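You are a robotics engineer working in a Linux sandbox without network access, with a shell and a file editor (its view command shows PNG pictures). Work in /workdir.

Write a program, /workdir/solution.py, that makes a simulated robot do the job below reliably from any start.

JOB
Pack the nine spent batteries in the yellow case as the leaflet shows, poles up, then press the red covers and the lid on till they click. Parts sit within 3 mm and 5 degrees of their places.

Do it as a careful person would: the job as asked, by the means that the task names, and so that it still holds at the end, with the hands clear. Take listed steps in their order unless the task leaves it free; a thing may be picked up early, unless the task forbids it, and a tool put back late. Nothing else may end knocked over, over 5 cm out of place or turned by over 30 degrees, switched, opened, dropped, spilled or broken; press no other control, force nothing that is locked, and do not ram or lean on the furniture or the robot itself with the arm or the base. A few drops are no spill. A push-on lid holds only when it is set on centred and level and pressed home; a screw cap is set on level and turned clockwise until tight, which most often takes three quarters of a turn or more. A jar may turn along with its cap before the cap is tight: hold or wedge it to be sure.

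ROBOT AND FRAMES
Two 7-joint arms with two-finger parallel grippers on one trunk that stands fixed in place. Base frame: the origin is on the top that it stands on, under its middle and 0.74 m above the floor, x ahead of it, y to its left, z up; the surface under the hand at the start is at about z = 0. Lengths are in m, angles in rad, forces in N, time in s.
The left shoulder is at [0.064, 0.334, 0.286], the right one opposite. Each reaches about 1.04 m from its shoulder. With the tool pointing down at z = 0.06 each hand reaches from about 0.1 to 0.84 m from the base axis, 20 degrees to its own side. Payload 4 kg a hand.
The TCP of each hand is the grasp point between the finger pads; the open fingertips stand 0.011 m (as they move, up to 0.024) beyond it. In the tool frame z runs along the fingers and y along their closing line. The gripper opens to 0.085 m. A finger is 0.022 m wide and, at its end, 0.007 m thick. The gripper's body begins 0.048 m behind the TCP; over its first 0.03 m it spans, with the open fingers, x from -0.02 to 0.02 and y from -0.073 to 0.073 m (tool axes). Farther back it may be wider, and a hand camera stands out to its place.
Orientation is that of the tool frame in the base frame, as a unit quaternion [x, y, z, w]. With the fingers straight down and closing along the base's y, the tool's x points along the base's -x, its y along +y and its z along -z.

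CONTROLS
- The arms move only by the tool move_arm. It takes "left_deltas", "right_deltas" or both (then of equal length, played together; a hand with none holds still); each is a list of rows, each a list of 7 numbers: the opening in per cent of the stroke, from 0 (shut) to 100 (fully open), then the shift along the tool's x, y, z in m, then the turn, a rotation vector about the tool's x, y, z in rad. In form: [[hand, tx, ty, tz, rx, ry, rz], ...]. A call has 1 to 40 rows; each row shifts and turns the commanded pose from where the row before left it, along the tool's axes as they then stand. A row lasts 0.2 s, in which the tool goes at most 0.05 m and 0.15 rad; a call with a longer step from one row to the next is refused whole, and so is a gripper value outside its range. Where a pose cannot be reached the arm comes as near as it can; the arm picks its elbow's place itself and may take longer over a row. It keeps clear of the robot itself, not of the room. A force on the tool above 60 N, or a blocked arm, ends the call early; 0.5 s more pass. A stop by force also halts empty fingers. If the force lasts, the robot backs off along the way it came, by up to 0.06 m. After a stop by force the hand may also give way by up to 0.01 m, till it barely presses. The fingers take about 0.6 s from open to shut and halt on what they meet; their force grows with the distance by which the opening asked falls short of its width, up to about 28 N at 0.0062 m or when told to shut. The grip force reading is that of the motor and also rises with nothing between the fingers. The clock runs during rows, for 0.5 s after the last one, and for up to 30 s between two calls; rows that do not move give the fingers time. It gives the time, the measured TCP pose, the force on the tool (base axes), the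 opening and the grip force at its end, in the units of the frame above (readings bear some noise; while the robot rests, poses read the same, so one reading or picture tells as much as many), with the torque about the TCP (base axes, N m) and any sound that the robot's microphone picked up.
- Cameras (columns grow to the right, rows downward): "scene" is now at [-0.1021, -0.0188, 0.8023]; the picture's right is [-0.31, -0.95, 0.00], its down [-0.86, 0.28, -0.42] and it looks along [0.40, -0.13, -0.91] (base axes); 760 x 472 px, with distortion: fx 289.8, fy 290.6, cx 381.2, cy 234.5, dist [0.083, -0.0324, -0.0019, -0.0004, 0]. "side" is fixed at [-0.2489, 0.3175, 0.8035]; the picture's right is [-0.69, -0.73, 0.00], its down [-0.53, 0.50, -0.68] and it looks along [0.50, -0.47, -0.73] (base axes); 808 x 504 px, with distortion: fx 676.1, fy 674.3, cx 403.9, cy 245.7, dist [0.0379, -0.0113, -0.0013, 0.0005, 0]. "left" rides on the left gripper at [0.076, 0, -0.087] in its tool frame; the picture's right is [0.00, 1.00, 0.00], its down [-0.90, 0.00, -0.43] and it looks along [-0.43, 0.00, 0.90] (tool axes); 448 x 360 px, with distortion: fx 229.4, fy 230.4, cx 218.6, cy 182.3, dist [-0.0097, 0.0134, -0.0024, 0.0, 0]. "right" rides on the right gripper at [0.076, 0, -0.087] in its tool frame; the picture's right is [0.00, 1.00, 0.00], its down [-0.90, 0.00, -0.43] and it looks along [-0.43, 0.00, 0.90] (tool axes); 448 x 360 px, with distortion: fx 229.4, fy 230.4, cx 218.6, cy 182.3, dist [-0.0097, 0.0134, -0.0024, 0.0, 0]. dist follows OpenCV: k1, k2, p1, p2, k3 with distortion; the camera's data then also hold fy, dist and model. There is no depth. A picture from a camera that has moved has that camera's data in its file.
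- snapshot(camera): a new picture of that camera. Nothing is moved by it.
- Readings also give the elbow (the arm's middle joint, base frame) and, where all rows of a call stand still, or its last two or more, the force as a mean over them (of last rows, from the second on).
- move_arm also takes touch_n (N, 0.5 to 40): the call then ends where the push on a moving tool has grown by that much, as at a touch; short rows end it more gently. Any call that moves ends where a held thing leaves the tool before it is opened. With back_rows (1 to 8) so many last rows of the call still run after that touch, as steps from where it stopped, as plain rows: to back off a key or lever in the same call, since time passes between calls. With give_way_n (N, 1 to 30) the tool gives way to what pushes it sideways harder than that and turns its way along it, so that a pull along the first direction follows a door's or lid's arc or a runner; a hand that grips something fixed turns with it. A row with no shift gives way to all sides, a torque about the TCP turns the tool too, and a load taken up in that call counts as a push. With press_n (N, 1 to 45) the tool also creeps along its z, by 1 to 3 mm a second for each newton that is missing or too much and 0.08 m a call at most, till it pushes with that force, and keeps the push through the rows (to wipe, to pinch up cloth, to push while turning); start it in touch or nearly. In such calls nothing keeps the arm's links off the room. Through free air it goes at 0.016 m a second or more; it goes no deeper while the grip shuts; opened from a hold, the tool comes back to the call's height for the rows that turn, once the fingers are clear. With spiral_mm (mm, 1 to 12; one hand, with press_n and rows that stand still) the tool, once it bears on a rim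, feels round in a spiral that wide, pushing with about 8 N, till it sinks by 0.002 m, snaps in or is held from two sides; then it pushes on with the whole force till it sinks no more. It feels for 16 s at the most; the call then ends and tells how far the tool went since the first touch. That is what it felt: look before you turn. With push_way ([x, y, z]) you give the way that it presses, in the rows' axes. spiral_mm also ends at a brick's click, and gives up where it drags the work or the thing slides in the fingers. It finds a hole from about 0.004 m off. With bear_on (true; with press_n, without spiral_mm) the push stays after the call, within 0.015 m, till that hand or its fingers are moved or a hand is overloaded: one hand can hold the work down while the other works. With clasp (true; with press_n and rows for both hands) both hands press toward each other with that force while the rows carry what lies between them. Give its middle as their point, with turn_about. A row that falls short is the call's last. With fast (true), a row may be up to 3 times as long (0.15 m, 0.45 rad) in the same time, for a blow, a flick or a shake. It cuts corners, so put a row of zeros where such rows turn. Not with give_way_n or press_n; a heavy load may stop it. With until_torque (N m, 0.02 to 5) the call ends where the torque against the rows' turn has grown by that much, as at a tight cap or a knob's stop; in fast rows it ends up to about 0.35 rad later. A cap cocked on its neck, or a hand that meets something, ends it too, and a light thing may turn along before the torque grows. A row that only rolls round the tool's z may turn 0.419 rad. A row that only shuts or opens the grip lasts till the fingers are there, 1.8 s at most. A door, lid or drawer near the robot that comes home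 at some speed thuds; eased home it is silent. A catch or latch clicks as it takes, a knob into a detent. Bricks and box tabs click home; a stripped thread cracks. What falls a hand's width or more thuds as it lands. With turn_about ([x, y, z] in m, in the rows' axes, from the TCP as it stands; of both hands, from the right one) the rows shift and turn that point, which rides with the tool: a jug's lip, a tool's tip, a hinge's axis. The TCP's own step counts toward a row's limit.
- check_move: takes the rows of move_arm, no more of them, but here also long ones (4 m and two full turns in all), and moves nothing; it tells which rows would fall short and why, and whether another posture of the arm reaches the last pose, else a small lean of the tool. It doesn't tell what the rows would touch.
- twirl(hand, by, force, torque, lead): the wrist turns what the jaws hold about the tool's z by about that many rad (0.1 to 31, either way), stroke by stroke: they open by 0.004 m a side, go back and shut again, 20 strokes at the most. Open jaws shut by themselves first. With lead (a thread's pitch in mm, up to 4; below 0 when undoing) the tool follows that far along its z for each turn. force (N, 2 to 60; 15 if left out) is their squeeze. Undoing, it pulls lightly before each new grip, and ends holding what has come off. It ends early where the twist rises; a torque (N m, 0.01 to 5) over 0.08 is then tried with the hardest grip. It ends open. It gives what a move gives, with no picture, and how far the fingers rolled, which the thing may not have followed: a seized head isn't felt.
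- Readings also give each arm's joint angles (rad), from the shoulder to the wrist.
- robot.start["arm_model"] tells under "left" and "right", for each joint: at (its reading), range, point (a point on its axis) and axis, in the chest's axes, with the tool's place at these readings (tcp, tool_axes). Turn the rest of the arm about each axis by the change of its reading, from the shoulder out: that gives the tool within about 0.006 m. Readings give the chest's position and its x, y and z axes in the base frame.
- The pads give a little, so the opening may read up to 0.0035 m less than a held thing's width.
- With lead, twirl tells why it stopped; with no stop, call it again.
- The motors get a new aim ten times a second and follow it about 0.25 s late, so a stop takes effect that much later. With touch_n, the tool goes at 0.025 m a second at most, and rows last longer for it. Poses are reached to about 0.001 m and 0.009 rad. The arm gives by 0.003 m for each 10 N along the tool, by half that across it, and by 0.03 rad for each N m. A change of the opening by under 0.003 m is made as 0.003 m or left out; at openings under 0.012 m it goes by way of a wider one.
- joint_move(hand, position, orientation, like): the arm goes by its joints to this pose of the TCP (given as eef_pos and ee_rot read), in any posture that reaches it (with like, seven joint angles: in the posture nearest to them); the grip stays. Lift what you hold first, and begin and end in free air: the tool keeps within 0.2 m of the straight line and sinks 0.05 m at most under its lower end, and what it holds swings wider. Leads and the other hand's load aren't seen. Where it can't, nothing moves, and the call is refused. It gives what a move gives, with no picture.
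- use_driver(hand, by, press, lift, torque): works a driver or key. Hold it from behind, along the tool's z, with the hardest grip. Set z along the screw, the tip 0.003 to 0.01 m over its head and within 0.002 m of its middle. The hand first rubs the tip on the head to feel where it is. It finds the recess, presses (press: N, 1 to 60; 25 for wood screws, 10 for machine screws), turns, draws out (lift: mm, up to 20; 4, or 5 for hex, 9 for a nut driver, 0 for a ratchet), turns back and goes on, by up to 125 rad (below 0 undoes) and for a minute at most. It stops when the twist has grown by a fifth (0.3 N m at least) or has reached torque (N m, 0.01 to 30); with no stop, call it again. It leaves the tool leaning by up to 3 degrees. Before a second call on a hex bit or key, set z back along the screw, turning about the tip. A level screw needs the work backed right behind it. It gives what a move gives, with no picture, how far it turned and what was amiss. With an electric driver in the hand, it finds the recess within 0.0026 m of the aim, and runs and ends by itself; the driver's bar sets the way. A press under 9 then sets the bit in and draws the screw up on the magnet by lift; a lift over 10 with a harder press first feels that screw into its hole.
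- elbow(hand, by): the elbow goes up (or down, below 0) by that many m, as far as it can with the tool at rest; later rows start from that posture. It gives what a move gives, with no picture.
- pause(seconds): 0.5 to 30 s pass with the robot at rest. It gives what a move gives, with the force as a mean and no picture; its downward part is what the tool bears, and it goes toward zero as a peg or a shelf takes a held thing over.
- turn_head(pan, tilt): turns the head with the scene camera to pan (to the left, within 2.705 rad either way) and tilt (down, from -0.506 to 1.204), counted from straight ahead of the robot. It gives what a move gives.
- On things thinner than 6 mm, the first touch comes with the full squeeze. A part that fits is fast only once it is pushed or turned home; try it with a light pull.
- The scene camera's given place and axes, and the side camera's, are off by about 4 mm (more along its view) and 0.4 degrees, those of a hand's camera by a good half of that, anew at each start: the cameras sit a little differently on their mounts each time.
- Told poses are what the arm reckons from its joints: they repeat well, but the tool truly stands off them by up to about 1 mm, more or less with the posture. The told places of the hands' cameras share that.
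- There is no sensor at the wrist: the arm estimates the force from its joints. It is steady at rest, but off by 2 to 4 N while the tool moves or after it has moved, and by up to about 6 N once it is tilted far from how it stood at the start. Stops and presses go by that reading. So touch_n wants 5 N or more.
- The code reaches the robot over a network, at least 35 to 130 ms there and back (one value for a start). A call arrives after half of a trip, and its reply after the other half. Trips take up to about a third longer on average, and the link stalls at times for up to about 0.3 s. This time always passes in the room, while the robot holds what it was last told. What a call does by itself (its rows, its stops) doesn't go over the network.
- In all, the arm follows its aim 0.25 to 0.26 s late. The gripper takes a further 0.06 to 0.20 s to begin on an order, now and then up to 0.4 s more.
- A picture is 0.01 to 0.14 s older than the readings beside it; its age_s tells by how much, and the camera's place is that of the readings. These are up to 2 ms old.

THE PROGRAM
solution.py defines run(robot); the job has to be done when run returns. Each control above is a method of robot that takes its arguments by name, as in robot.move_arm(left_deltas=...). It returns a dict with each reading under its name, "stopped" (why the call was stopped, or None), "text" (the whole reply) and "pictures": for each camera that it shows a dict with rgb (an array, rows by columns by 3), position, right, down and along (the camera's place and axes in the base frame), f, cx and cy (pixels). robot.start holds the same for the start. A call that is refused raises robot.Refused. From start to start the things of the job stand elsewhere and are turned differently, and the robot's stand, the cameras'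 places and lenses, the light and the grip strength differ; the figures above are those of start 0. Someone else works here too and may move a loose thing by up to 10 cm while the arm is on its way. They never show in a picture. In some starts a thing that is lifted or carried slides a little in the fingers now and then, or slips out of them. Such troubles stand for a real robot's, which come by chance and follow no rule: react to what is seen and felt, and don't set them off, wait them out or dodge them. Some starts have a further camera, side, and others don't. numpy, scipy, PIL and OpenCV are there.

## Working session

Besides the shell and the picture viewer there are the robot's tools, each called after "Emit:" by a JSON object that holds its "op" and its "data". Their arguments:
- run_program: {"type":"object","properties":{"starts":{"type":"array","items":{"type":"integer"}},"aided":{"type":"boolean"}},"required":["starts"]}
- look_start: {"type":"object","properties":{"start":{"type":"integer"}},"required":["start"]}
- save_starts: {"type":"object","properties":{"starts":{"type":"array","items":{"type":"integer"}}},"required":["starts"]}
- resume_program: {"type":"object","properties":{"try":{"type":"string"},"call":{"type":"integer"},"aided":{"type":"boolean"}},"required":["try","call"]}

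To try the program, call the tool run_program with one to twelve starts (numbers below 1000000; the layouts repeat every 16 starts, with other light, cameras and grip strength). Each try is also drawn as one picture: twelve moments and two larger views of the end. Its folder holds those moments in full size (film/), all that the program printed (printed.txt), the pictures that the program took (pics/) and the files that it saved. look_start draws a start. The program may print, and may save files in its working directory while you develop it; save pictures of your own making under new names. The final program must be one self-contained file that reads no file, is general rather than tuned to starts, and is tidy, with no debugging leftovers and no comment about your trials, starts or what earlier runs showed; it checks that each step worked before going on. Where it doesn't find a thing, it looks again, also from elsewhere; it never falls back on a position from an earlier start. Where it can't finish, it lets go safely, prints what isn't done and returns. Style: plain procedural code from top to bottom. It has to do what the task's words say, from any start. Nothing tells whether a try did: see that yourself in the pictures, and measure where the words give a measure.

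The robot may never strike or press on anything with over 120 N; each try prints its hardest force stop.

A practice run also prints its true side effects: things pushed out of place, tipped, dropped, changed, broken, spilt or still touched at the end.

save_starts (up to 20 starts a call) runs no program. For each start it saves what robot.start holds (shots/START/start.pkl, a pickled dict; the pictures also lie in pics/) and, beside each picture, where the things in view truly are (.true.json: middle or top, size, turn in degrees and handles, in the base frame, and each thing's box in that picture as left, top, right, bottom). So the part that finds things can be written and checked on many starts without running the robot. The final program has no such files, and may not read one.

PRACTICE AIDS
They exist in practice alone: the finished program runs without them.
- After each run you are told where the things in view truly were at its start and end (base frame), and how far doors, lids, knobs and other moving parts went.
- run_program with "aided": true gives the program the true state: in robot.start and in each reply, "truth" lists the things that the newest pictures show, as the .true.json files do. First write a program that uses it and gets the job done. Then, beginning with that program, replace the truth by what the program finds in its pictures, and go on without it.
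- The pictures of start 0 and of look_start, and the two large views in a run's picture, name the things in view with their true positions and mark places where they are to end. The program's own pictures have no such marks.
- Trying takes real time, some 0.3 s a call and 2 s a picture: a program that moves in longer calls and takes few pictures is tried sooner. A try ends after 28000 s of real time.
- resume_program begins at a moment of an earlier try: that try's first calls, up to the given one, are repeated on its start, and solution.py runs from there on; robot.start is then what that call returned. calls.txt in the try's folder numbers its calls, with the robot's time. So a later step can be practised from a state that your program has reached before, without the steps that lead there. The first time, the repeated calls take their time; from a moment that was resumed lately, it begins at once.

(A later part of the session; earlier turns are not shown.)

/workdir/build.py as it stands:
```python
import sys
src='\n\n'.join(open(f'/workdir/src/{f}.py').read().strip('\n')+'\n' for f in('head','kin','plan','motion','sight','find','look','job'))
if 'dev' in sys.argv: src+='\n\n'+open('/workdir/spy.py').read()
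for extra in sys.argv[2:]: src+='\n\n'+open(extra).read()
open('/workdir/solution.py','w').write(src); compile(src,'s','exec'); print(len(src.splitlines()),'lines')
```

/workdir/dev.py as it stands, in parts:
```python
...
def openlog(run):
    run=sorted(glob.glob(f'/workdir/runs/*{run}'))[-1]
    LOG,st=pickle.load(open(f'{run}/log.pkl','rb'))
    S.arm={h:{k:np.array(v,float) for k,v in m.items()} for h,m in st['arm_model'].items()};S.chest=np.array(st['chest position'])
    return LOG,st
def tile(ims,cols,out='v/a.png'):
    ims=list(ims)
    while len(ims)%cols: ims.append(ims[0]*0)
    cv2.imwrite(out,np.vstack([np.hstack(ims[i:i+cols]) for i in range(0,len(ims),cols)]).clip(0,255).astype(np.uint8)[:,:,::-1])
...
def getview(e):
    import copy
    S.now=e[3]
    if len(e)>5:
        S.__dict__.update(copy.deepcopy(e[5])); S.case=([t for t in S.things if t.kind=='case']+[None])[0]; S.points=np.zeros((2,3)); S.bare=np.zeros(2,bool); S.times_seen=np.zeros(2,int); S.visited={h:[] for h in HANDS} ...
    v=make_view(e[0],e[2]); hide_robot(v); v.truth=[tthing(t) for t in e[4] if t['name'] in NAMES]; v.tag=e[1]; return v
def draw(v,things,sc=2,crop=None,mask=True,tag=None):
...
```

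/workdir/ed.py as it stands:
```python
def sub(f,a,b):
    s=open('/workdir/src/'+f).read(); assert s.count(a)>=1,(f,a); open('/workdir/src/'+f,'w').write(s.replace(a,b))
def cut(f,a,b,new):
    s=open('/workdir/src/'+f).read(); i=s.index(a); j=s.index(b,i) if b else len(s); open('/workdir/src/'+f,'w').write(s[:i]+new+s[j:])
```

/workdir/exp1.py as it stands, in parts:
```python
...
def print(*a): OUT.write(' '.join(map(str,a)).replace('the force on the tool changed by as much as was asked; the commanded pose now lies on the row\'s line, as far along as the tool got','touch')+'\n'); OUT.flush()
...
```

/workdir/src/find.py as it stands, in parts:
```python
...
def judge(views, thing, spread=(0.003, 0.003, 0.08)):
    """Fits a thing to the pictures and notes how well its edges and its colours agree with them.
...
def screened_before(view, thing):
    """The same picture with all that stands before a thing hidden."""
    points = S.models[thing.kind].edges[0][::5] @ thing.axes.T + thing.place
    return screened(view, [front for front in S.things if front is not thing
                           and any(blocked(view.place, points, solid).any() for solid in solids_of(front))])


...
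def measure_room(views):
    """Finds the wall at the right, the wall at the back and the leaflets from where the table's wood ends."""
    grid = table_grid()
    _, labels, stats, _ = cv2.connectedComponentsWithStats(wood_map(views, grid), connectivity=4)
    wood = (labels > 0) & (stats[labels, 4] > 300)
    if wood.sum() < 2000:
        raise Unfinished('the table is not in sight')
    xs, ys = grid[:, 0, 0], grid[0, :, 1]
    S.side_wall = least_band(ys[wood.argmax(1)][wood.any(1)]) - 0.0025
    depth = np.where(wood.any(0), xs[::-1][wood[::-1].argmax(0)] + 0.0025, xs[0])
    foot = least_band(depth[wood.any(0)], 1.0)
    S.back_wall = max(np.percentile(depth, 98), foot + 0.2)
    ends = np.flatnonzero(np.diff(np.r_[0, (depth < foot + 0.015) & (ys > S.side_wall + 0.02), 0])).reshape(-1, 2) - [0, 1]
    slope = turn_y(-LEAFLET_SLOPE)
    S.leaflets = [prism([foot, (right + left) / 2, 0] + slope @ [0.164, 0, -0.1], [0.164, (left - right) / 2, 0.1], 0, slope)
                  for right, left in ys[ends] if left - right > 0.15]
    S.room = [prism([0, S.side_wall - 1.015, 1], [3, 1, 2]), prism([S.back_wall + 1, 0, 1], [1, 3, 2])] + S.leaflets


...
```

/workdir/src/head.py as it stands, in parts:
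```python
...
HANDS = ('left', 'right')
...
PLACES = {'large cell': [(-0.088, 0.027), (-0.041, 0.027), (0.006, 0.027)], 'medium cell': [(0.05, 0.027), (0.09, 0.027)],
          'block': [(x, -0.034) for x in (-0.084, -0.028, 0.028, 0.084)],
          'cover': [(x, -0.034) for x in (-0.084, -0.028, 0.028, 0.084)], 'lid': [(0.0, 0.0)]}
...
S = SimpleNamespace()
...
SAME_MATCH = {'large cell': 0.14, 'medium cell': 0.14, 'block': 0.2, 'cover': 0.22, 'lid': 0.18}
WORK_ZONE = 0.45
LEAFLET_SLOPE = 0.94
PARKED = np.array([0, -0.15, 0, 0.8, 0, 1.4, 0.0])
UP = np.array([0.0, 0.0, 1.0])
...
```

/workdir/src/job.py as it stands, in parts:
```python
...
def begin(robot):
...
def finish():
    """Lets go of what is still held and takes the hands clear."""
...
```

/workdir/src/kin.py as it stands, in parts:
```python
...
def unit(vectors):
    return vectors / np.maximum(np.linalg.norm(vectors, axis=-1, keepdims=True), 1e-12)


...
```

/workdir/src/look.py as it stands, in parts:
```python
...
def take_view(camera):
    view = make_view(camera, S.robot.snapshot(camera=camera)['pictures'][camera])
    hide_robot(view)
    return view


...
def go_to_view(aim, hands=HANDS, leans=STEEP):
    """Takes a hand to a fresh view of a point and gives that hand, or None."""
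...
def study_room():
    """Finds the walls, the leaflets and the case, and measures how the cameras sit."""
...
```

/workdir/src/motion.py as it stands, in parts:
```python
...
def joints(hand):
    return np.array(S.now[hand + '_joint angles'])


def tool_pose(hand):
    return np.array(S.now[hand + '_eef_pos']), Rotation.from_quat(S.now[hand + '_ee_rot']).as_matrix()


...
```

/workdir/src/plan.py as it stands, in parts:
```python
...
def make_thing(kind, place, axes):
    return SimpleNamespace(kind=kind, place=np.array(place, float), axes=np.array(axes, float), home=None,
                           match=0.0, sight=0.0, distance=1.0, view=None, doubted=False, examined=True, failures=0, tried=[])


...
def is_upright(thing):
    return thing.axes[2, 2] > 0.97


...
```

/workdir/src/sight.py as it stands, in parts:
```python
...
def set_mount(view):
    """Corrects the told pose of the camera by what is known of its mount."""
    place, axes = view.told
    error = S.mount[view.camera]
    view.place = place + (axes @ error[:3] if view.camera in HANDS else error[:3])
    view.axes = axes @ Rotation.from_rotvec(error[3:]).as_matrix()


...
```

View /workdir/v/a.png

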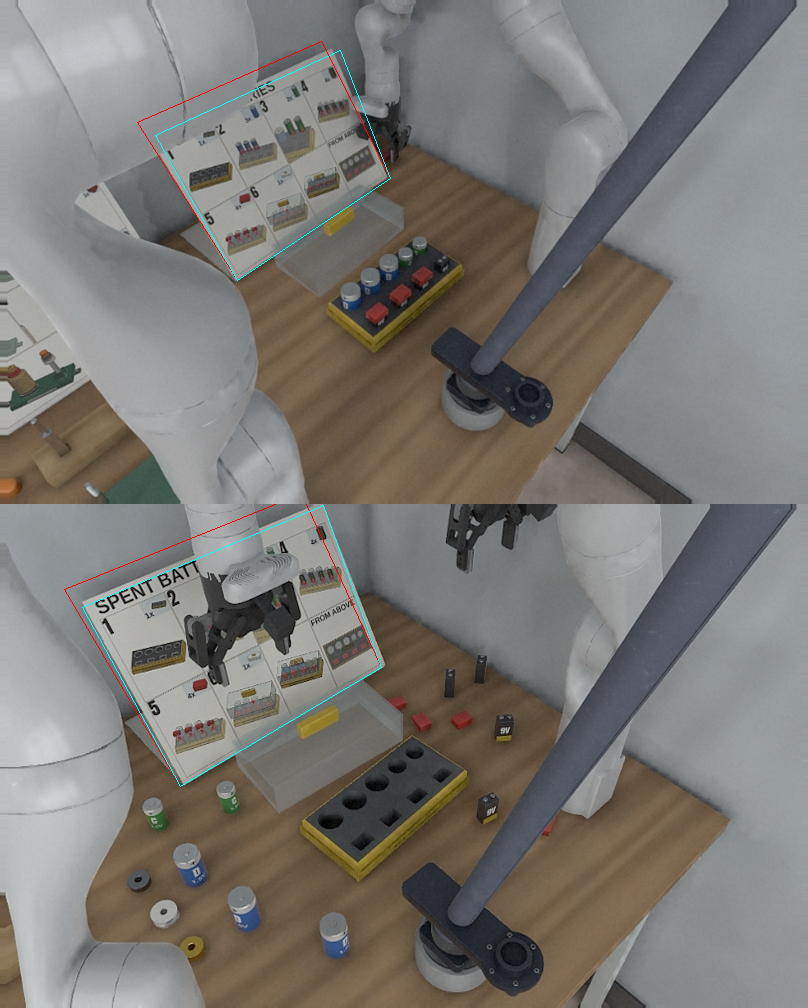

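```bash
cd /workdir && python3 - <<'E'
from ed import *
sub('head.py','LEAFLET_SLOPE = 0.94','LEAFLET_SLOPE = 1.05')
sub('find.py','slope @ [0.164, 0, -0.1], [0.164, (left','slope @ [0.154, 0, -0.1], [0.154, (left')
E
cat > t31.py <<'E'
exec(open('dev.py').read())
import os
ims=[]
for d in sorted(glob.glob('runs/027_*')):
    LOG,_=openlog(os.path.basename(d))
    out=[]
    for i,e in enumerate(LOG):
        if 'close_in' in e[1]:
            v=getview(e); p=tool_pose(e[0])[0]
            lids=[t for t in S.things if t.kind=='lid' and t.home is None]
            if lids and np.linalg.norm((lids[0].place-p)[:2])<.03 and sum(t.kind=='cover' and t.home is not None for t in S.things)==4:
                t=lids[0]; T=[x for x in v.truth if x.kind=='lid']
                tr=make_thing('lid',t.place,t.axes); m=judge([screened_before(v,t)],tr)
                if T:
                    er=lambda a:np.r_[((T[0].place-a.place)@T[0].axes)[:2]*1e3,(np.degrees(np.arctan2(*(T[0].axes.T@a.axes)[1::-1,0]))+90)%180-90].round(1)
                    out.append(f'{i} z{p[2]:.3f} before{er(t)} m{m:.2f} s{tr.sight:.2f} after{er(tr)}')
                if 'start100' == d[9:]: ims.append(draw(v,[tr],1.2,tag=str(i)))
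    print(d); [print('   ',o) for o in out]
tile(ims,3)
E
python3 t31.py
```

```text
runs/027_start100
    109 z0.187 before[ 1. -1. -2.] m0.60 s1.00 after[-0.1 -0.3 -0.6]
    110 z0.136 before[-0.1 -0.3 -0.6] m0.47 s1.00 after[-0.2  0.2  0.3]
    111 z0.092 before[-0.2  0.2  0.3] m0.22 s1.00 after[4.7 0.5 0.5]
runs/027_start1009
    91 z0.187 before[ 0.3  1.8 -0.1] m0.63 s1.00 after[ 0.5  0.6 -0.3]
    92 z0.135 before[ 0.5  0.6 -0.3] m0.60 s1.00 after[ 0.3  0.8 -0.6]
    93 z0.093 before[ 0.3  0.8 -0.6] m0.35 s1.00 after[0.1 1.2 1. ]
runs/027_start201
    90 z0.188 before[ 0.   0.9 -0.1] m0.60 s1.00 after[-0.1 -0.7 -0.5]
    91 z0.135 before[-0.1 -0.7 -0.5] m0.55 s1.00 after[-0.3 -0.5 -0.2]
    92 z0.092 before[-0.3 -0.5 -0.2] m0.29 s1.00 after[-0.3 -0.1  1.1]
runs/027_start302
    94 z0.187 before[2.3 0.7 0.2] m0.59 s1.00 after[ 0.9 -0.2  0.6]
    95 z0.136 before[ 0.9 -0.2  0.6] m0.55 s1.00 after[ 0.3 -0.3  0.6]
    96 z0.092 before[ 0.3 -0.3  0.6] m0.31 s1.00 after[-0.3  0.3  0.8]
runs/027_start403
    90 z0.187 before[-1.4 -0.5 -0.3] m0.58 s1.00 after[-0.4 -0.3 -0. ]
    91 z0.135 before[-0.4 -0.3 -0. ] m0.55 s1.00 after[-0.7 -0.3  0.3]
    92 z0.092 before[-0.7 -0.3  0.3] m0.28 s1.00 after[4.  0.1 0.4]
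runs/027_start504
    95 z0.187 before[-3.6  0.2  0.7] m0.47 s1.00 after[ 0.1 -0.4  0.4]
    96 z0.135 before[ 0.1 -0.4  0.4] m0.34 s1.00 after[-0.3  0.4  1.4]
    97 z0.093 before[-0.3  0.4  1.4] m0.22 s1.00 after[-0.6  0.4  0.4]
runs/027_start605
    123 z0.187 before[1.3 2.2 0.1] m0.60 s1.00 after[-0.2  0.1  0.1]
    124 z0.135 before[-0.2  0.1  0.1] m0.46 s1.00 after[ 0.2 -0.   0.3]
    125 z0.092 before[ 0.2 -0.   0.3] m0.22 s1.00 after[-0.3 -0.1  0.6]
runs/027_start706
    104 z0.188 before[ 0.6  0.9 -0.3] m0.39 s1.00 after[1.  0.4 0.9]
    105 z0.135 before[1.  0.4 0.9] m0.31 s1.00 after[0.4 0.3 2. ]
    106 z0.092 before[0.4 0.3 2. ] m0.27 s1.00 after[-0.2  1.   0.4]
runs/027_start807
    107 z0.188 before[ 0.9  0.6 -0.2] m0.59 s1.00 after[-0.8 -0.6 -0.4]
    108 z0.134 before[-0.8 -0.6 -0.4] m0.56 s1.00 after[-0.7 -0.8 -0.8]
    109 z0.092 before[-0.7 -0.8 -0.8] m0.32 s1.00 after[-0.7 -0.4  0.8]
runs/027_start908
    91 z0.190 before[-1.1  1.1 -0.8] m0.64 s1.00 after[-0.3 -0.3 -1.2]
    92 z0.136 before[-1.1  1.1 -0.8] m0.53 s1.00 after[ 0.6 -0.4 -1.1]
    93 z0.094 before[ 0.6 -0.4 -1.1] m0.31 s1.00 after[ 2.7  0.1 -0.2]
```

View /workdir/v/a.png

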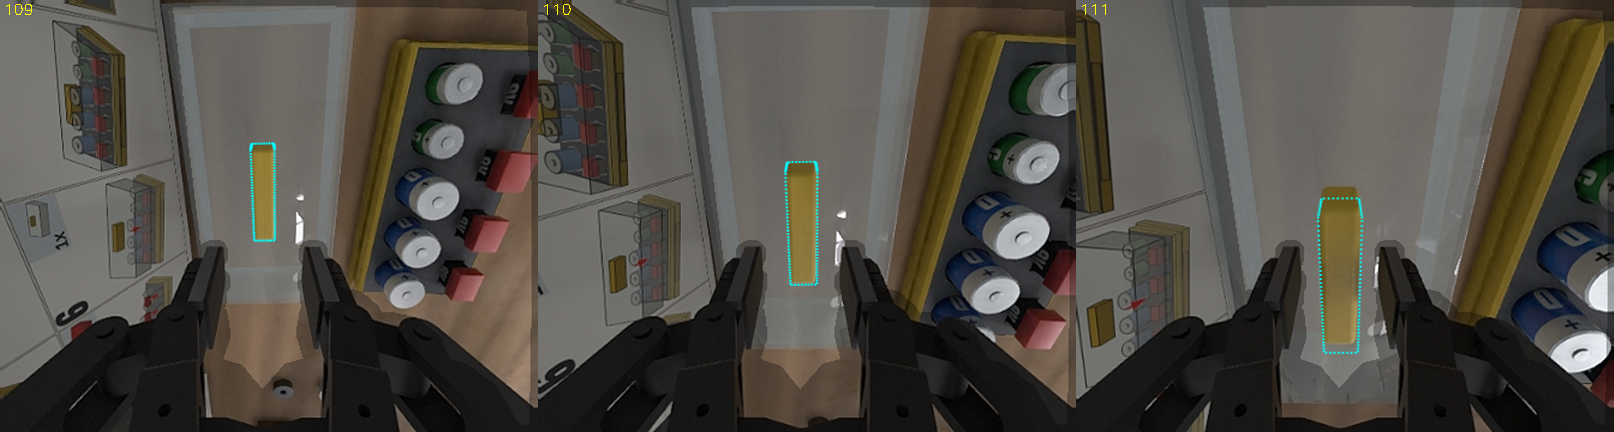

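```bash
cd /workdir && cat > t32.py <<'E'
exec(open('dev.py').read())
import os
from multiprocessing import Pool
def one(d):
    LOG,_=openlog(os.path.basename(d)); rows=[]
    for i,e in enumerate(LOG):
        if 'close_in' in e[1] and i>1 and 'close_in' in LOG[i-1][1] and 'close_in' in LOG[i-2][1] and e[5]['call']-LOG[i-2][5]['call']==4:
            v=getview(e); p,ax=tool_pose(e[0])
            c=[t for t in S.things if t.kind!='case' and t.home is None]
            t=min(c,key=lambda t:np.linalg.norm((t.place-p)[:2])); T=[x for x in v.truth if x.kind==t.kind]
            if not T or not is_upright(t): continue
            T=min(T,key=lambda x:np.linalg.norm(x.place-t.place))
            tr=make_thing(t.kind,t.place,t.axes); m=judge([screened_before(v,t)],tr)
            X=unit(ax[:,0]*[1,1,0])
            rows.append((t.kind,t.match,m,tr.sight,(T.place-t.place)@X*1e3,(T.place-tr.place)@X*1e3,d[5:],i))
    return rows
if __name__=='__main__':
    R=sum(Pool(4).map(one,sorted(glob.glob('runs/027_*'))+sorted(glob.glob('runs/026_*'))),[])
    pickle.dump(R,open('v/t32.pkl','wb'))
    for k in PLACES:
        a=np.array([r[1:6] for r in R if r[0]==k]); ok=a[:,1]>SAME_MATCH[k]
        print(k,len(a),'m',np.median(a[:,0]).round(2),np.median(a[:,1]).round(2),'used',ok.mean().round(2),'before',a[:,3].mean().round(2),a[:,3].std().round(2),'after',a[ok,4].mean().round(2),a[ok,4].std().round(2))
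        for r in R:
            if r[0]==k and max(abs(r[4]),abs(r[5]))>1.8: print('    ',np.round(r[1:6],2),r[6:])
E
python3 t32.py
```

```text
large cell 62 m 0.33 0.35 used 1.0 before -0.29 0.82 after 0.12 0.9
     [0.43 0.43 1.   1.61 2.26] ('027_start403', 26)
     [0.43 0.47 1.   2.16 3.12] ('027_start403', 36)
     [0.26 0.28 1.   1.43 1.81] ('027_start605', 33)
     [ 0.47  0.46  1.   -2.73 -2.49] ('027_start605', 55)
     [ 0.33  0.29  1.   -2.48 -2.13] ('026_start3', 23)
medium cell 42 m 0.36 0.31 used 0.98 before -0.41 0.65 after -0.07 0.76
     [0.49 0.39 0.64 1.   2.01] ('027_start1009', 41)
     [ 0.34  0.28  1.   -2.05 -1.71] ('026_start3', 80)
     [ 0.4   0.31  1.   -2.4  -2.06] ('026_start3', 91)
block 79 m 0.53 0.51 used 1.0 before 0.27 0.83 after 0.72 0.94
     [0.53 0.58 1.   1.66 2.5 ] ('027_start504', 56)
     [0.54 0.55 1.   1.84 2.93] ('027_start504', 71)
     [0.44 0.51 1.   3.17 3.67] ('027_start908', 46)
     [0.57 0.54 1.   2.53 4.18] ('027_start908', 51)
     [0.69 0.42 1.   1.47 1.82] ('027_start908', 56)
     [0.66 0.5  1.   2.48 3.33] ('027_start908', 61)
     [0.52 0.51 1.   0.98 1.84] ('026_start7', 67)
cover 79 m 0.68 0.52 used 0.94 before 0.13 2.48 after 0.69 1.01
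     [0.74 0.71 1.   1.69 2.45] ('027_start403', 71)
     [0.74 0.61 1.   1.75 2.43] ('027_start403', 81)
     [ 0.73  0.67  1.   -1.91 -1.21] ('027_start605', 102)
     [0.63 0.43 1.   1.67 2.33] ('027_start605', 113)
     [0.65 0.32 1.   1.62 3.91] ('027_start605', 119)
     [0.59 0.23 1.   0.59 1.93] ('027_start807', 97)
     [0.75 0.67 1.   1.5  1.82] ('027_start908', 66)
     [0.76 0.61 1.   3.87 3.75] ('027_start908', 71)
     [0.79 0.73 1.   3.18 3.89] ('027_start908', 76)
     [0.71 0.62 1.   1.82 1.9 ] ('026_start3', 116)
     [  0.68   0.     1.   -20.46 -20.46] ('026_start3', 121)
lid 16 m 0.55 0.28 used 0.94 before -0.16 0.48 after 0.41 1.76
     [ 0.47  0.22  1.   -0.16  4.66] ('027_start100', 111)
     [ 0.55  0.28  1.   -0.72  4.  ] ('027_start403', 92)
     [0.53 0.31 1.   0.61 2.7 ] ('027_start908', 93)
```

```bash
cd /workdir && cat > t33.py <<'E'
exec(open('dev.py').read())
import os
from multiprocessing import Pool
def one(d):
    LOG,_=openlog(os.path.basename(d)); rows={'left':[],'right':[]}
    for i,e in enumerate(LOG):
        if 'close_in' in e[1] and i>1 and 'close_in' in LOG[i-1][1] and 'close_in' in LOG[i-2][1] and e[5]['call']-LOG[i-2][5]['call']==4:
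            v=getview(e); p,ax=tool_pose(e[0])
            t=min([t for t in S.things if t.kind!='case' and t.home is None],key=lambda t:np.linalg.norm((t.place-p)[:2])); T=[x for x in v.truth if x.kind==t.kind]
            if not T or not is_upright(t) or t.kind=='lid': continue
            T=min(T,key=lambda x:np.linalg.norm(x.place-t.place)); r=[]
            for j in (i-2,i-1,i):
                v=getview(LOG[j]); tr=make_thing(t.kind,t.place,t.axes); tt=min([x for x in S.things if x.kind==t.kind],key=lambda x:np.linalg.norm(x.place-t.place)); m=judge([screened_before(v,tt)],tr)
                r+=[(T.place-tr.place)@unit(ax[:,0]*[1,1,0])*1e3,(T.place-tr.place)@ax[:,1]*1e3]
            rows[e[0]].append(r)
    return d[5:]+''.join(f"\n   {h[0]} n{len(r)} x{np.median(r,0)[::2].round(1)} y{np.median(r,0)[1::2].round(1)} sd{np.std(r,0)[2:4].round(1)} mount{(S.mount[h]*1e3).round(1)}" for h,r in rows.items() if r)
if __name__=='__main__':
    print('\n'.join(Pool(4).map(one,sorted(glob.glob('runs/027_*'))+sorted(glob.glob('runs/026_*')))))
E
python3 t33.py
```

```text
027_start100
   l n5 x[-0.4 -0.4  0. ] y[ 0.1  0.2 -0.2] sd[0.2 0.2] mount[ 0.4  0.2  4.5 -0.6 -4.4  2.1]
   r n9 x[-0.2 -0.3 -0.1] y[-0.1 -0.3 -0.4] sd[0.6 0.5] mount[ 0.6  0.8  1.5  0.8  2.7 -1.6]
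027_start1009
   r n14 x[-0.3 -0.   0.2] y[0.7 0.7 0.7] sd[0.8 0.5] mount[ 0.3  3.3 -1.1  0.2  2.2  2.1]
027_start201
   l n8 x[-0.7 -0.5 -0.2] y[0.4 0.3 0.5] sd[0.7 0.3] mount[ 0.3  0.   1.4  0.2 -0.8  2.4]
   r n5 x[0.3 0.6 0.9] y[-0.6 -0.6 -0.7] sd[0.4 0.5] mount[-0.3  1.7  1.3 -2.5 -0.2  5.7]
027_start302
   l n10 x[ 0.  -0.2  0. ] y[0.9 0.9 0.8] sd[0.4 0.4] mount[-0.9 -1.  -1.4 -5.1  1.1 -1.7]
   r n4 x[0.4 0.4 0.9] y[ 0.1 -0.1 -0.3] sd[0.3 0.5] mount[ 0.   1.5 -2.6 -7.4  2.5  4. ]
027_start403
   l n6 x[-0.3 -0.5  0.1] y[0.2 0.3 0.1] sd[0.3 0.4] mount[-0.5 -1.5  3.6 -5.6 -0.4  3.9]
   r n7 x[0.6 1.6 2.3] y[0.1 0.3 0.2] sd[0.7 0.6] mount[-1.8  2.3  2.6  5.3  0.6  2.2]
027_start504
   l n10 x[ 0.1 -0.3  0.1] y[0.4 0.2 0.3] sd[0.5 0.6] mount[-1.9 -2.8 -2.2 -6.7  4.8  1.7]
   r n3 x[0.9 1.7 2.5] y[-1.1 -0.7 -0.8] sd[1.1 0.3] mount[ 2.1  3.1 -2.1  6.1  2.6  3.5]
027_start605
   l n6 x[0.6 0.9 1.7] y[0.2 0.4 0.7] sd[0.9 0.4] mount[-0.8  0.5  0.6  2.1  5.1  1.7]
   r n9 x[-1.2 -1.3 -1.2] y[0.8 0.5 0.4] sd[1.3 0.8] mount[ 2.9 -0.7  0.1 -7.5 -4.9  3. ]
027_start706
   l n6 x[-0.2 -0.1  0.4] y[0.2 0.3 0.2] sd[0.3 0.3] mount[ 0.  -1.1  1.5 -1.9 -0.2  3.3]
   r n8 x[0.3 0.4 0.7] y[-0.4 -0.6 -0.6] sd[0.4 0.2] mount[ 2.6  0.9 -1.5 -3.  -2.3 -1.9]
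027_start807
   l n11 x[-0.7  0.   0.6] y[0.2 0.3 0.5] sd[0.5 0.3] mount[ 1.2 -1.6 -1.   3.2  7.2  1. ]
   r n3 x[0.2 0.3 0.3] y[-0.2 -0.1 -0. ] sd[0.3 0.5] mount[0.4 0.4 0.6 0.8 3.8 1.4]
027_start908
   l n7 x[-0.3 -0.2 -0.1] y[0.3 0.6 0.5] sd[0.5 0.3] mount[-1.   0.  -2.4 -3.8  0.1 11.7]
   r n7 x[2.2 2.5 3.7] y[-0.3 -0.4 -0.6] sd[0.8 1.1] mount[-1.8  5.9 -2.6  9.7 -8.7  9.2]
026_start1
   r n15 x[-0.2  0.2  0.4] y[-0.2 -0.   0.1] sd[0.4 0.5] mount[-2.8 -0.3 -0.7 -4.6  3.7  5.6]
026_start10
   l n9 x[0.1 0.2 0.6] y[-0.7 -0.8 -0.8] sd[0.4 0.5] mount[ 2.3 -0.8  0.9 -2.6 -0.2  0.5]
   r n7 x[-0.5 -0.3  0.1] y[-0.5 -0.9 -1. ] sd[0.5 0.6] mount[-0.1  1.1 -1.7  0.1  3.4  1.2]
026_start2
   l n6 x[0.1 0.1 0.2] y[0.2 0.2 0.2] sd[0.5 0.4] mount[-0.4  1.4 -1.   3.7 -1.3  0.2]
   r n10 x[-0.4 -0.4 -0.2] y[-0.1  0.  -0. ] sd[0.6 0.4] mount[-2.2  2.3  2.5 -1.6 -2.2  0.1]
026_start3
   l n9 x[-0.4 -0.2  0.6] y[-0.2 -0.2 -0.2] sd[0.7 0.3] mount[ 0.5  1.2 -5.5  1.5 -0.3  0.1]
   r n9 x[-2.  -1.7 -1.4] y[0.9 0.6 0.4] sd[ 6.4 25.1] mount[-0.2 -1.6  4.3 -3.3 -4.9  2. ]
026_start5
   l n9 x[-0.5 -0.6  0. ] y[ 0.  -0.1 -0.2] sd[0.4 0.4] mount[ 2.1 -0.1 -4.7 -4.9 -1.9  1.6]
   r n4 x[0.4 0.6 1. ] y[-0.8 -0.5 -0.4] sd[0.4 0.3] mount[-2.5 -1.1  2.6  3.8  4.2  0.8]
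026_start6
   l n11 x[-0.3 -0.1  0.1] y[-0.1 -0.   0.1] sd[0.6 0.3] mount[ 0.3 -1.9  3.3  0.8  4.2  1.8]
   r n5 x[-0.7 -0.6 -0. ] y[0.6 0.5 0.5] sd[0.3 0.1] mount[ 0.   2.  -1.1  0.   1.7 -1.2]
026_start7
   l n11 x[0.1 0.2 0.5] y[-0.3 -0.1  0.2] sd[0.3 0.3] mount[ 0.5 -0.4 -2.9  0.2  1.6  4.6]
   r n4 x[0.8 1.  1.1] y[ 0.1 -0.1 -0.2] sd[0.4 0.6] mount[ 1.7  0.6 -0.9  1.7  2.9  1.4]
026_start9
   l n8 x[-0.3 -0.2  0.1] y[0.3 0.1 0.1] sd[0.6 0.4] mount[ 1.3  1.3  0.  -2.6 -2.  -1.7]
   r n7 x[-0.1  0.4  1.1] y[0.3 0.3 0.4] sd[0.4 0.7] mount[-0.8  0.2 -1.2 -1.3 -2.   3.6]
```

```bash
cd /workdir && cat > t34.py <<'E'
exec(open('dev.py').read())
for run in ('027_start908','027_start403','027_start605','027_start201'):
    LOG,_=openlog(run); print(run)
    idx=[i for i,e in enumerate(LOG) if e[1]=='study_room' and e[0]!='scene']
    M=LOG[idx[-1]+3][5]['mount']
    ims=[]
    for i in idx:
        v=getview(LOG[i]); S.mount=M; set_mount(v); p,ax=tool_pose(LOG[i][0])
        T=[x for x in v.truth if x.kind=='case'][0]; c=make_thing('case',T.place*[1,1,0]+[0,0,.0165],T.axes)
        c0=[t for t in LOG[idx[-1]+3][5]['things'] if t.kind=='case'][0]; c=make_thing('case',c0.place,c0.axes)
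        m=judge([v],c,(0.002,0.002,0.015))
        print(' ',i,LOG[i][0],'yaw',np.degrees(np.arctan2(-ax[1,0],-ax[0,0])).round(),'lean',np.degrees(np.arccos(-ax[2,2].clip(-1,1))).round(),'d',round(c.distance,2),f'm{m:.2f} s{c.sight:.2f}','res',((c.place-c0.place)*1e3).round(1)[:2],'case err',((T.place-c0.place)*1e3).round(1)[:2], joints(LOG[i][0]).round(1))
        if run.endswith('908'): ims.append(draw(v,[c0],1,tag=str(i)))
    if ims: tile(ims,4)
E
python3 t34.py
```

```text
027_start908
  8 left yaw 60.0 lean 6.0 d 0.26 m0.62 s1.00 res [-0.6  0.2] case err [ 0.5 -0.5] [ 1.2  0.8  0.   1.  -0.1  1.2  0.9]
  9 left yaw -60.0 lean 11.0 d 0.25 m0.65 s1.00 res [-0.2  0.4] case err [ 0.5 -0.5] [ 1.3  0.7 -0.1  1.3  0.1  1.   2.8]
  10 left yaw -150.0 lean 11.0 d 0.26 m0.64 s1.00 res [-0.5  0.3] case err [ 0.5 -0.5] [ 1.1  0.9 -0.   0.9 -0.2  1.3 -1.6]
  11 left yaw -180.0 lean 11.0 d 0.26 m0.69 s1.00 res [-0.6  0.1] case err [ 0.5 -0.5] [ 1.1  1.  -0.   0.6 -0.1  1.6 -1.1]
  12 right yaw 90.0 lean 11.0 d 0.26 m0.72 s1.00 res [ 0.8 -0.5] case err [ 0.5 -0.5] [-0.2 -0.   0.   2.4 -0.3  0.8 -1.2]
  13 right yaw -90.0 lean 11.0 d 0.26 m0.70 s1.00 res [ 0.4 -0.2] case err [ 0.5 -0.5] [ 0.4  0.1 -0.1  2.3  0.2  0.9  0.8]
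  14 right yaw -30.0 lean 11.0 d 0.33 m0.53 s1.00 res [ 0.8 -0.2] case err [ 0.5 -0.5] [ 0.8 -0.3  0.   2.3  0.2  1.1  1.7]
  15 right yaw 150.0 lean 11.0 d 0.26 m0.64 s1.00 res [-0.  -0.5] case err [ 0.5 -0.5] [ 0.   0.1 -0.   2.2 -0.1  0.9 -0.5]
027_start403
  8 left yaw 180.0 lean 11.0 d 0.25 m0.75 s1.00 res [-0.4  0.3] case err [ 0.1 -0.2] [ 1.   0.6 -0.   1.5 -0.2  1.1 -0.9]
  9 left yaw 60.0 lean 11.0 d 0.25 m0.71 s1.00 res [-0.1  0.3] case err [ 0.1 -0.2] [1.3 0.6 0.  1.5 0.1 1.2 0.7]
  10 left yaw -30.0 lean 11.0 d 0.25 m0.68 s1.00 res [0.1 0.4] case err [ 0.1 -0.2] [ 1.3  0.4 -0.1  1.9  0.2  0.8  2.2]
  11 left yaw -90.0 lean 12.0 d 0.25 m0.70 s1.00 res [-0.1  0.6] case err [ 0.1 -0.2] [ 0.3  0.8 -1.4  1.9  0.9  1.   2.7]
  12 right yaw 120.0 lean 11.0 d 0.25 m0.61 s1.00 res [ 0.2 -1.6] case err [ 0.1 -0.2] [ 0.6  0.1 -0.1  2.2 -0.3  0.8 -1.5]
  13 right yaw -150.0 lean 11.0 d 0.25 m0.66 s1.00 res [ 0.  -0.5] case err [ 0.1 -0.2] [ 0.8  0.3 -0.   2.  -0.1  1.  -0.3]
  14 right yaw -0.0 lean 11.0 d 0.25 m0.62 s1.00 res [ 0.1 -1.3] case err [ 0.1 -0.2] [ 1.1  0.1 -0.1  2.3  0.3  0.7  1.7]
  15 right yaw -90.0 lean 11.0 d 0.25 m0.64 s1.00 res [ 0.1 -0.5] case err [ 0.1 -0.2] [ 1.   0.3 -0.   2.   0.1  1.   0.4]
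027_start605
  8 left yaw 180.0 lean 11.0 d 0.25 m0.75 s1.00 res [ 0.3 -0.5] case err [ 1.5 -0.8] [ 1.   0.7 -0.   1.3 -0.2  1.3 -1. ]
  9 left yaw 60.0 lean 11.0 d 0.25 m0.63 s1.00 res [ 0.3 -1. ] case err [ 1.5 -0.8] [ 1.2  0.7 -0.   1.2  0.2  1.3  0.8]
  10 left yaw -30.0 lean 11.0 d 0.25 m0.61 s1.00 res [ 0.3 -0.4] case err [ 1.5 -0.8] [ 1.2  0.5 -0.   1.7  0.2  0.8  2.3]
  11 left yaw -90.0 lean 11.0 d 0.25 m0.69 s1.00 res [ 0.2 -0.2] case err [ 1.5 -0.8] [ 0.4  0.8 -1.3  1.7  0.9  1.1  2.9]
  12 right yaw 120.0 lean 11.0 d 0.25 m0.60 s1.00 res [-0.3  0.3] case err [ 1.5 -0.8] [ 0.4  0.1 -0.   2.2 -0.3  0.8 -1.3]
  13 right yaw -150.0 lean 11.0 d 0.25 m0.69 s1.00 res [-0.3  0.3] case err [ 1.5 -0.8] [ 0.6  0.3 -0.   2.  -0.   1.  -0.1]
  14 right yaw -0.0 lean 11.0 d 0.25 m0.57 s1.00 res [-0.1  0.5] case err [ 1.5 -0.8] [ 0.8  0.  -0.2  2.4  0.3  0.7  2. ]
  15 right yaw -90.0 lean 11.0 d 0.25 m0.62 s1.00 res [-0.2  0.3] case err [ 1.5 -0.8] [0.9 0.3 0.  2.1 0.1 1.  0.6]
027_start201
  8 left yaw 180.0 lean 11.0 d 0.25 m0.69 s1.00 res [0.6 0.2] case err [ 0.7 -0.5] [ 0.9  0.7 -0.   1.3 -0.2  1.2 -0.9]
  9 left yaw 60.0 lean 11.0 d 0.25 m0.65 s1.00 res [ 0.3 -0. ] case err [ 0.7 -0.5] [ 1.2  0.7 -0.   1.3  0.2  1.3  0.8]
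  10 left yaw -30.0 lean 11.0 d 0.25 m0.63 s1.00 res [0.6 0. ] case err [ 0.7 -0.5] [ 1.2  0.4 -0.   1.8  0.2  0.8  2.4]
  11 left yaw -90.0 lean 11.0 d 0.25 m0.68 s1.00 res [0.2 0. ] case err [ 0.7 -0.5] [ 0.2  0.8 -1.3  1.7  0.9  1.   2.9]
  12 right yaw 120.0 lean 12.0 d 0.26 m0.63 s1.00 res [-0.4 -0.3] case err [ 0.7 -0.5] [ 0.4  0.2 -0.   2.1 -0.3  0.8 -1.3]
  13 right yaw -150.0 lean 11.0 d 0.25 m0.63 s1.00 res [-0.5 -0.1] case err [ 0.7 -0.5] [ 0.7  0.4 -0.   1.8 -0.   1.1 -0.2]
  14 right yaw -0.0 lean 11.0 d 0.25 m0.64 s1.00 res [-0.4  0. ] case err [ 0.7 -0.5] [ 0.9  0.1 -0.1  2.2  0.3  0.7  2. ]
  15 right yaw -90.0 lean 11.0 d 0.25 m0.63 s1.00 res [-0.3  0.1] case err [ 0.7 -0.5] [ 0.9  0.4 -0.   1.9  0.2  1.   0.6]
```

View /workdir/v/a.png

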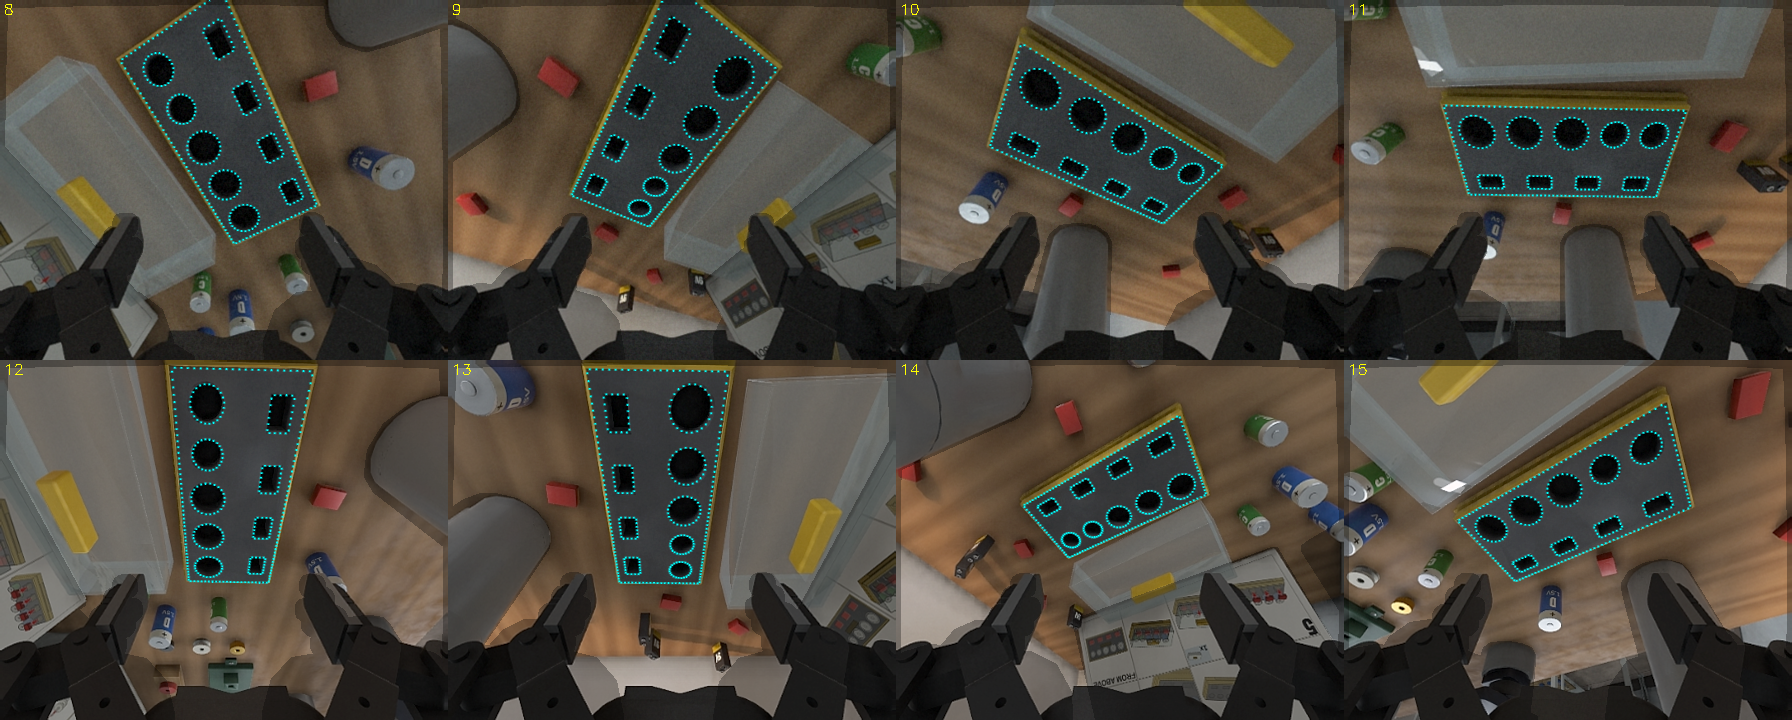

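```bash
cd /workdir && cat > cal.py <<'E'
def _run(robot):
    begin(robot); study_room()
    for hand in HANDS:
        for leans in ((-0.1,),(-0.3,)):
            for _ in range(4):
                if go_to_view(S.case.place + 0.016 * UP, [hand], leans): take_view(hand)
    finish()
E
python3 build.py dev cal.py
```

```text
1803 lines
```

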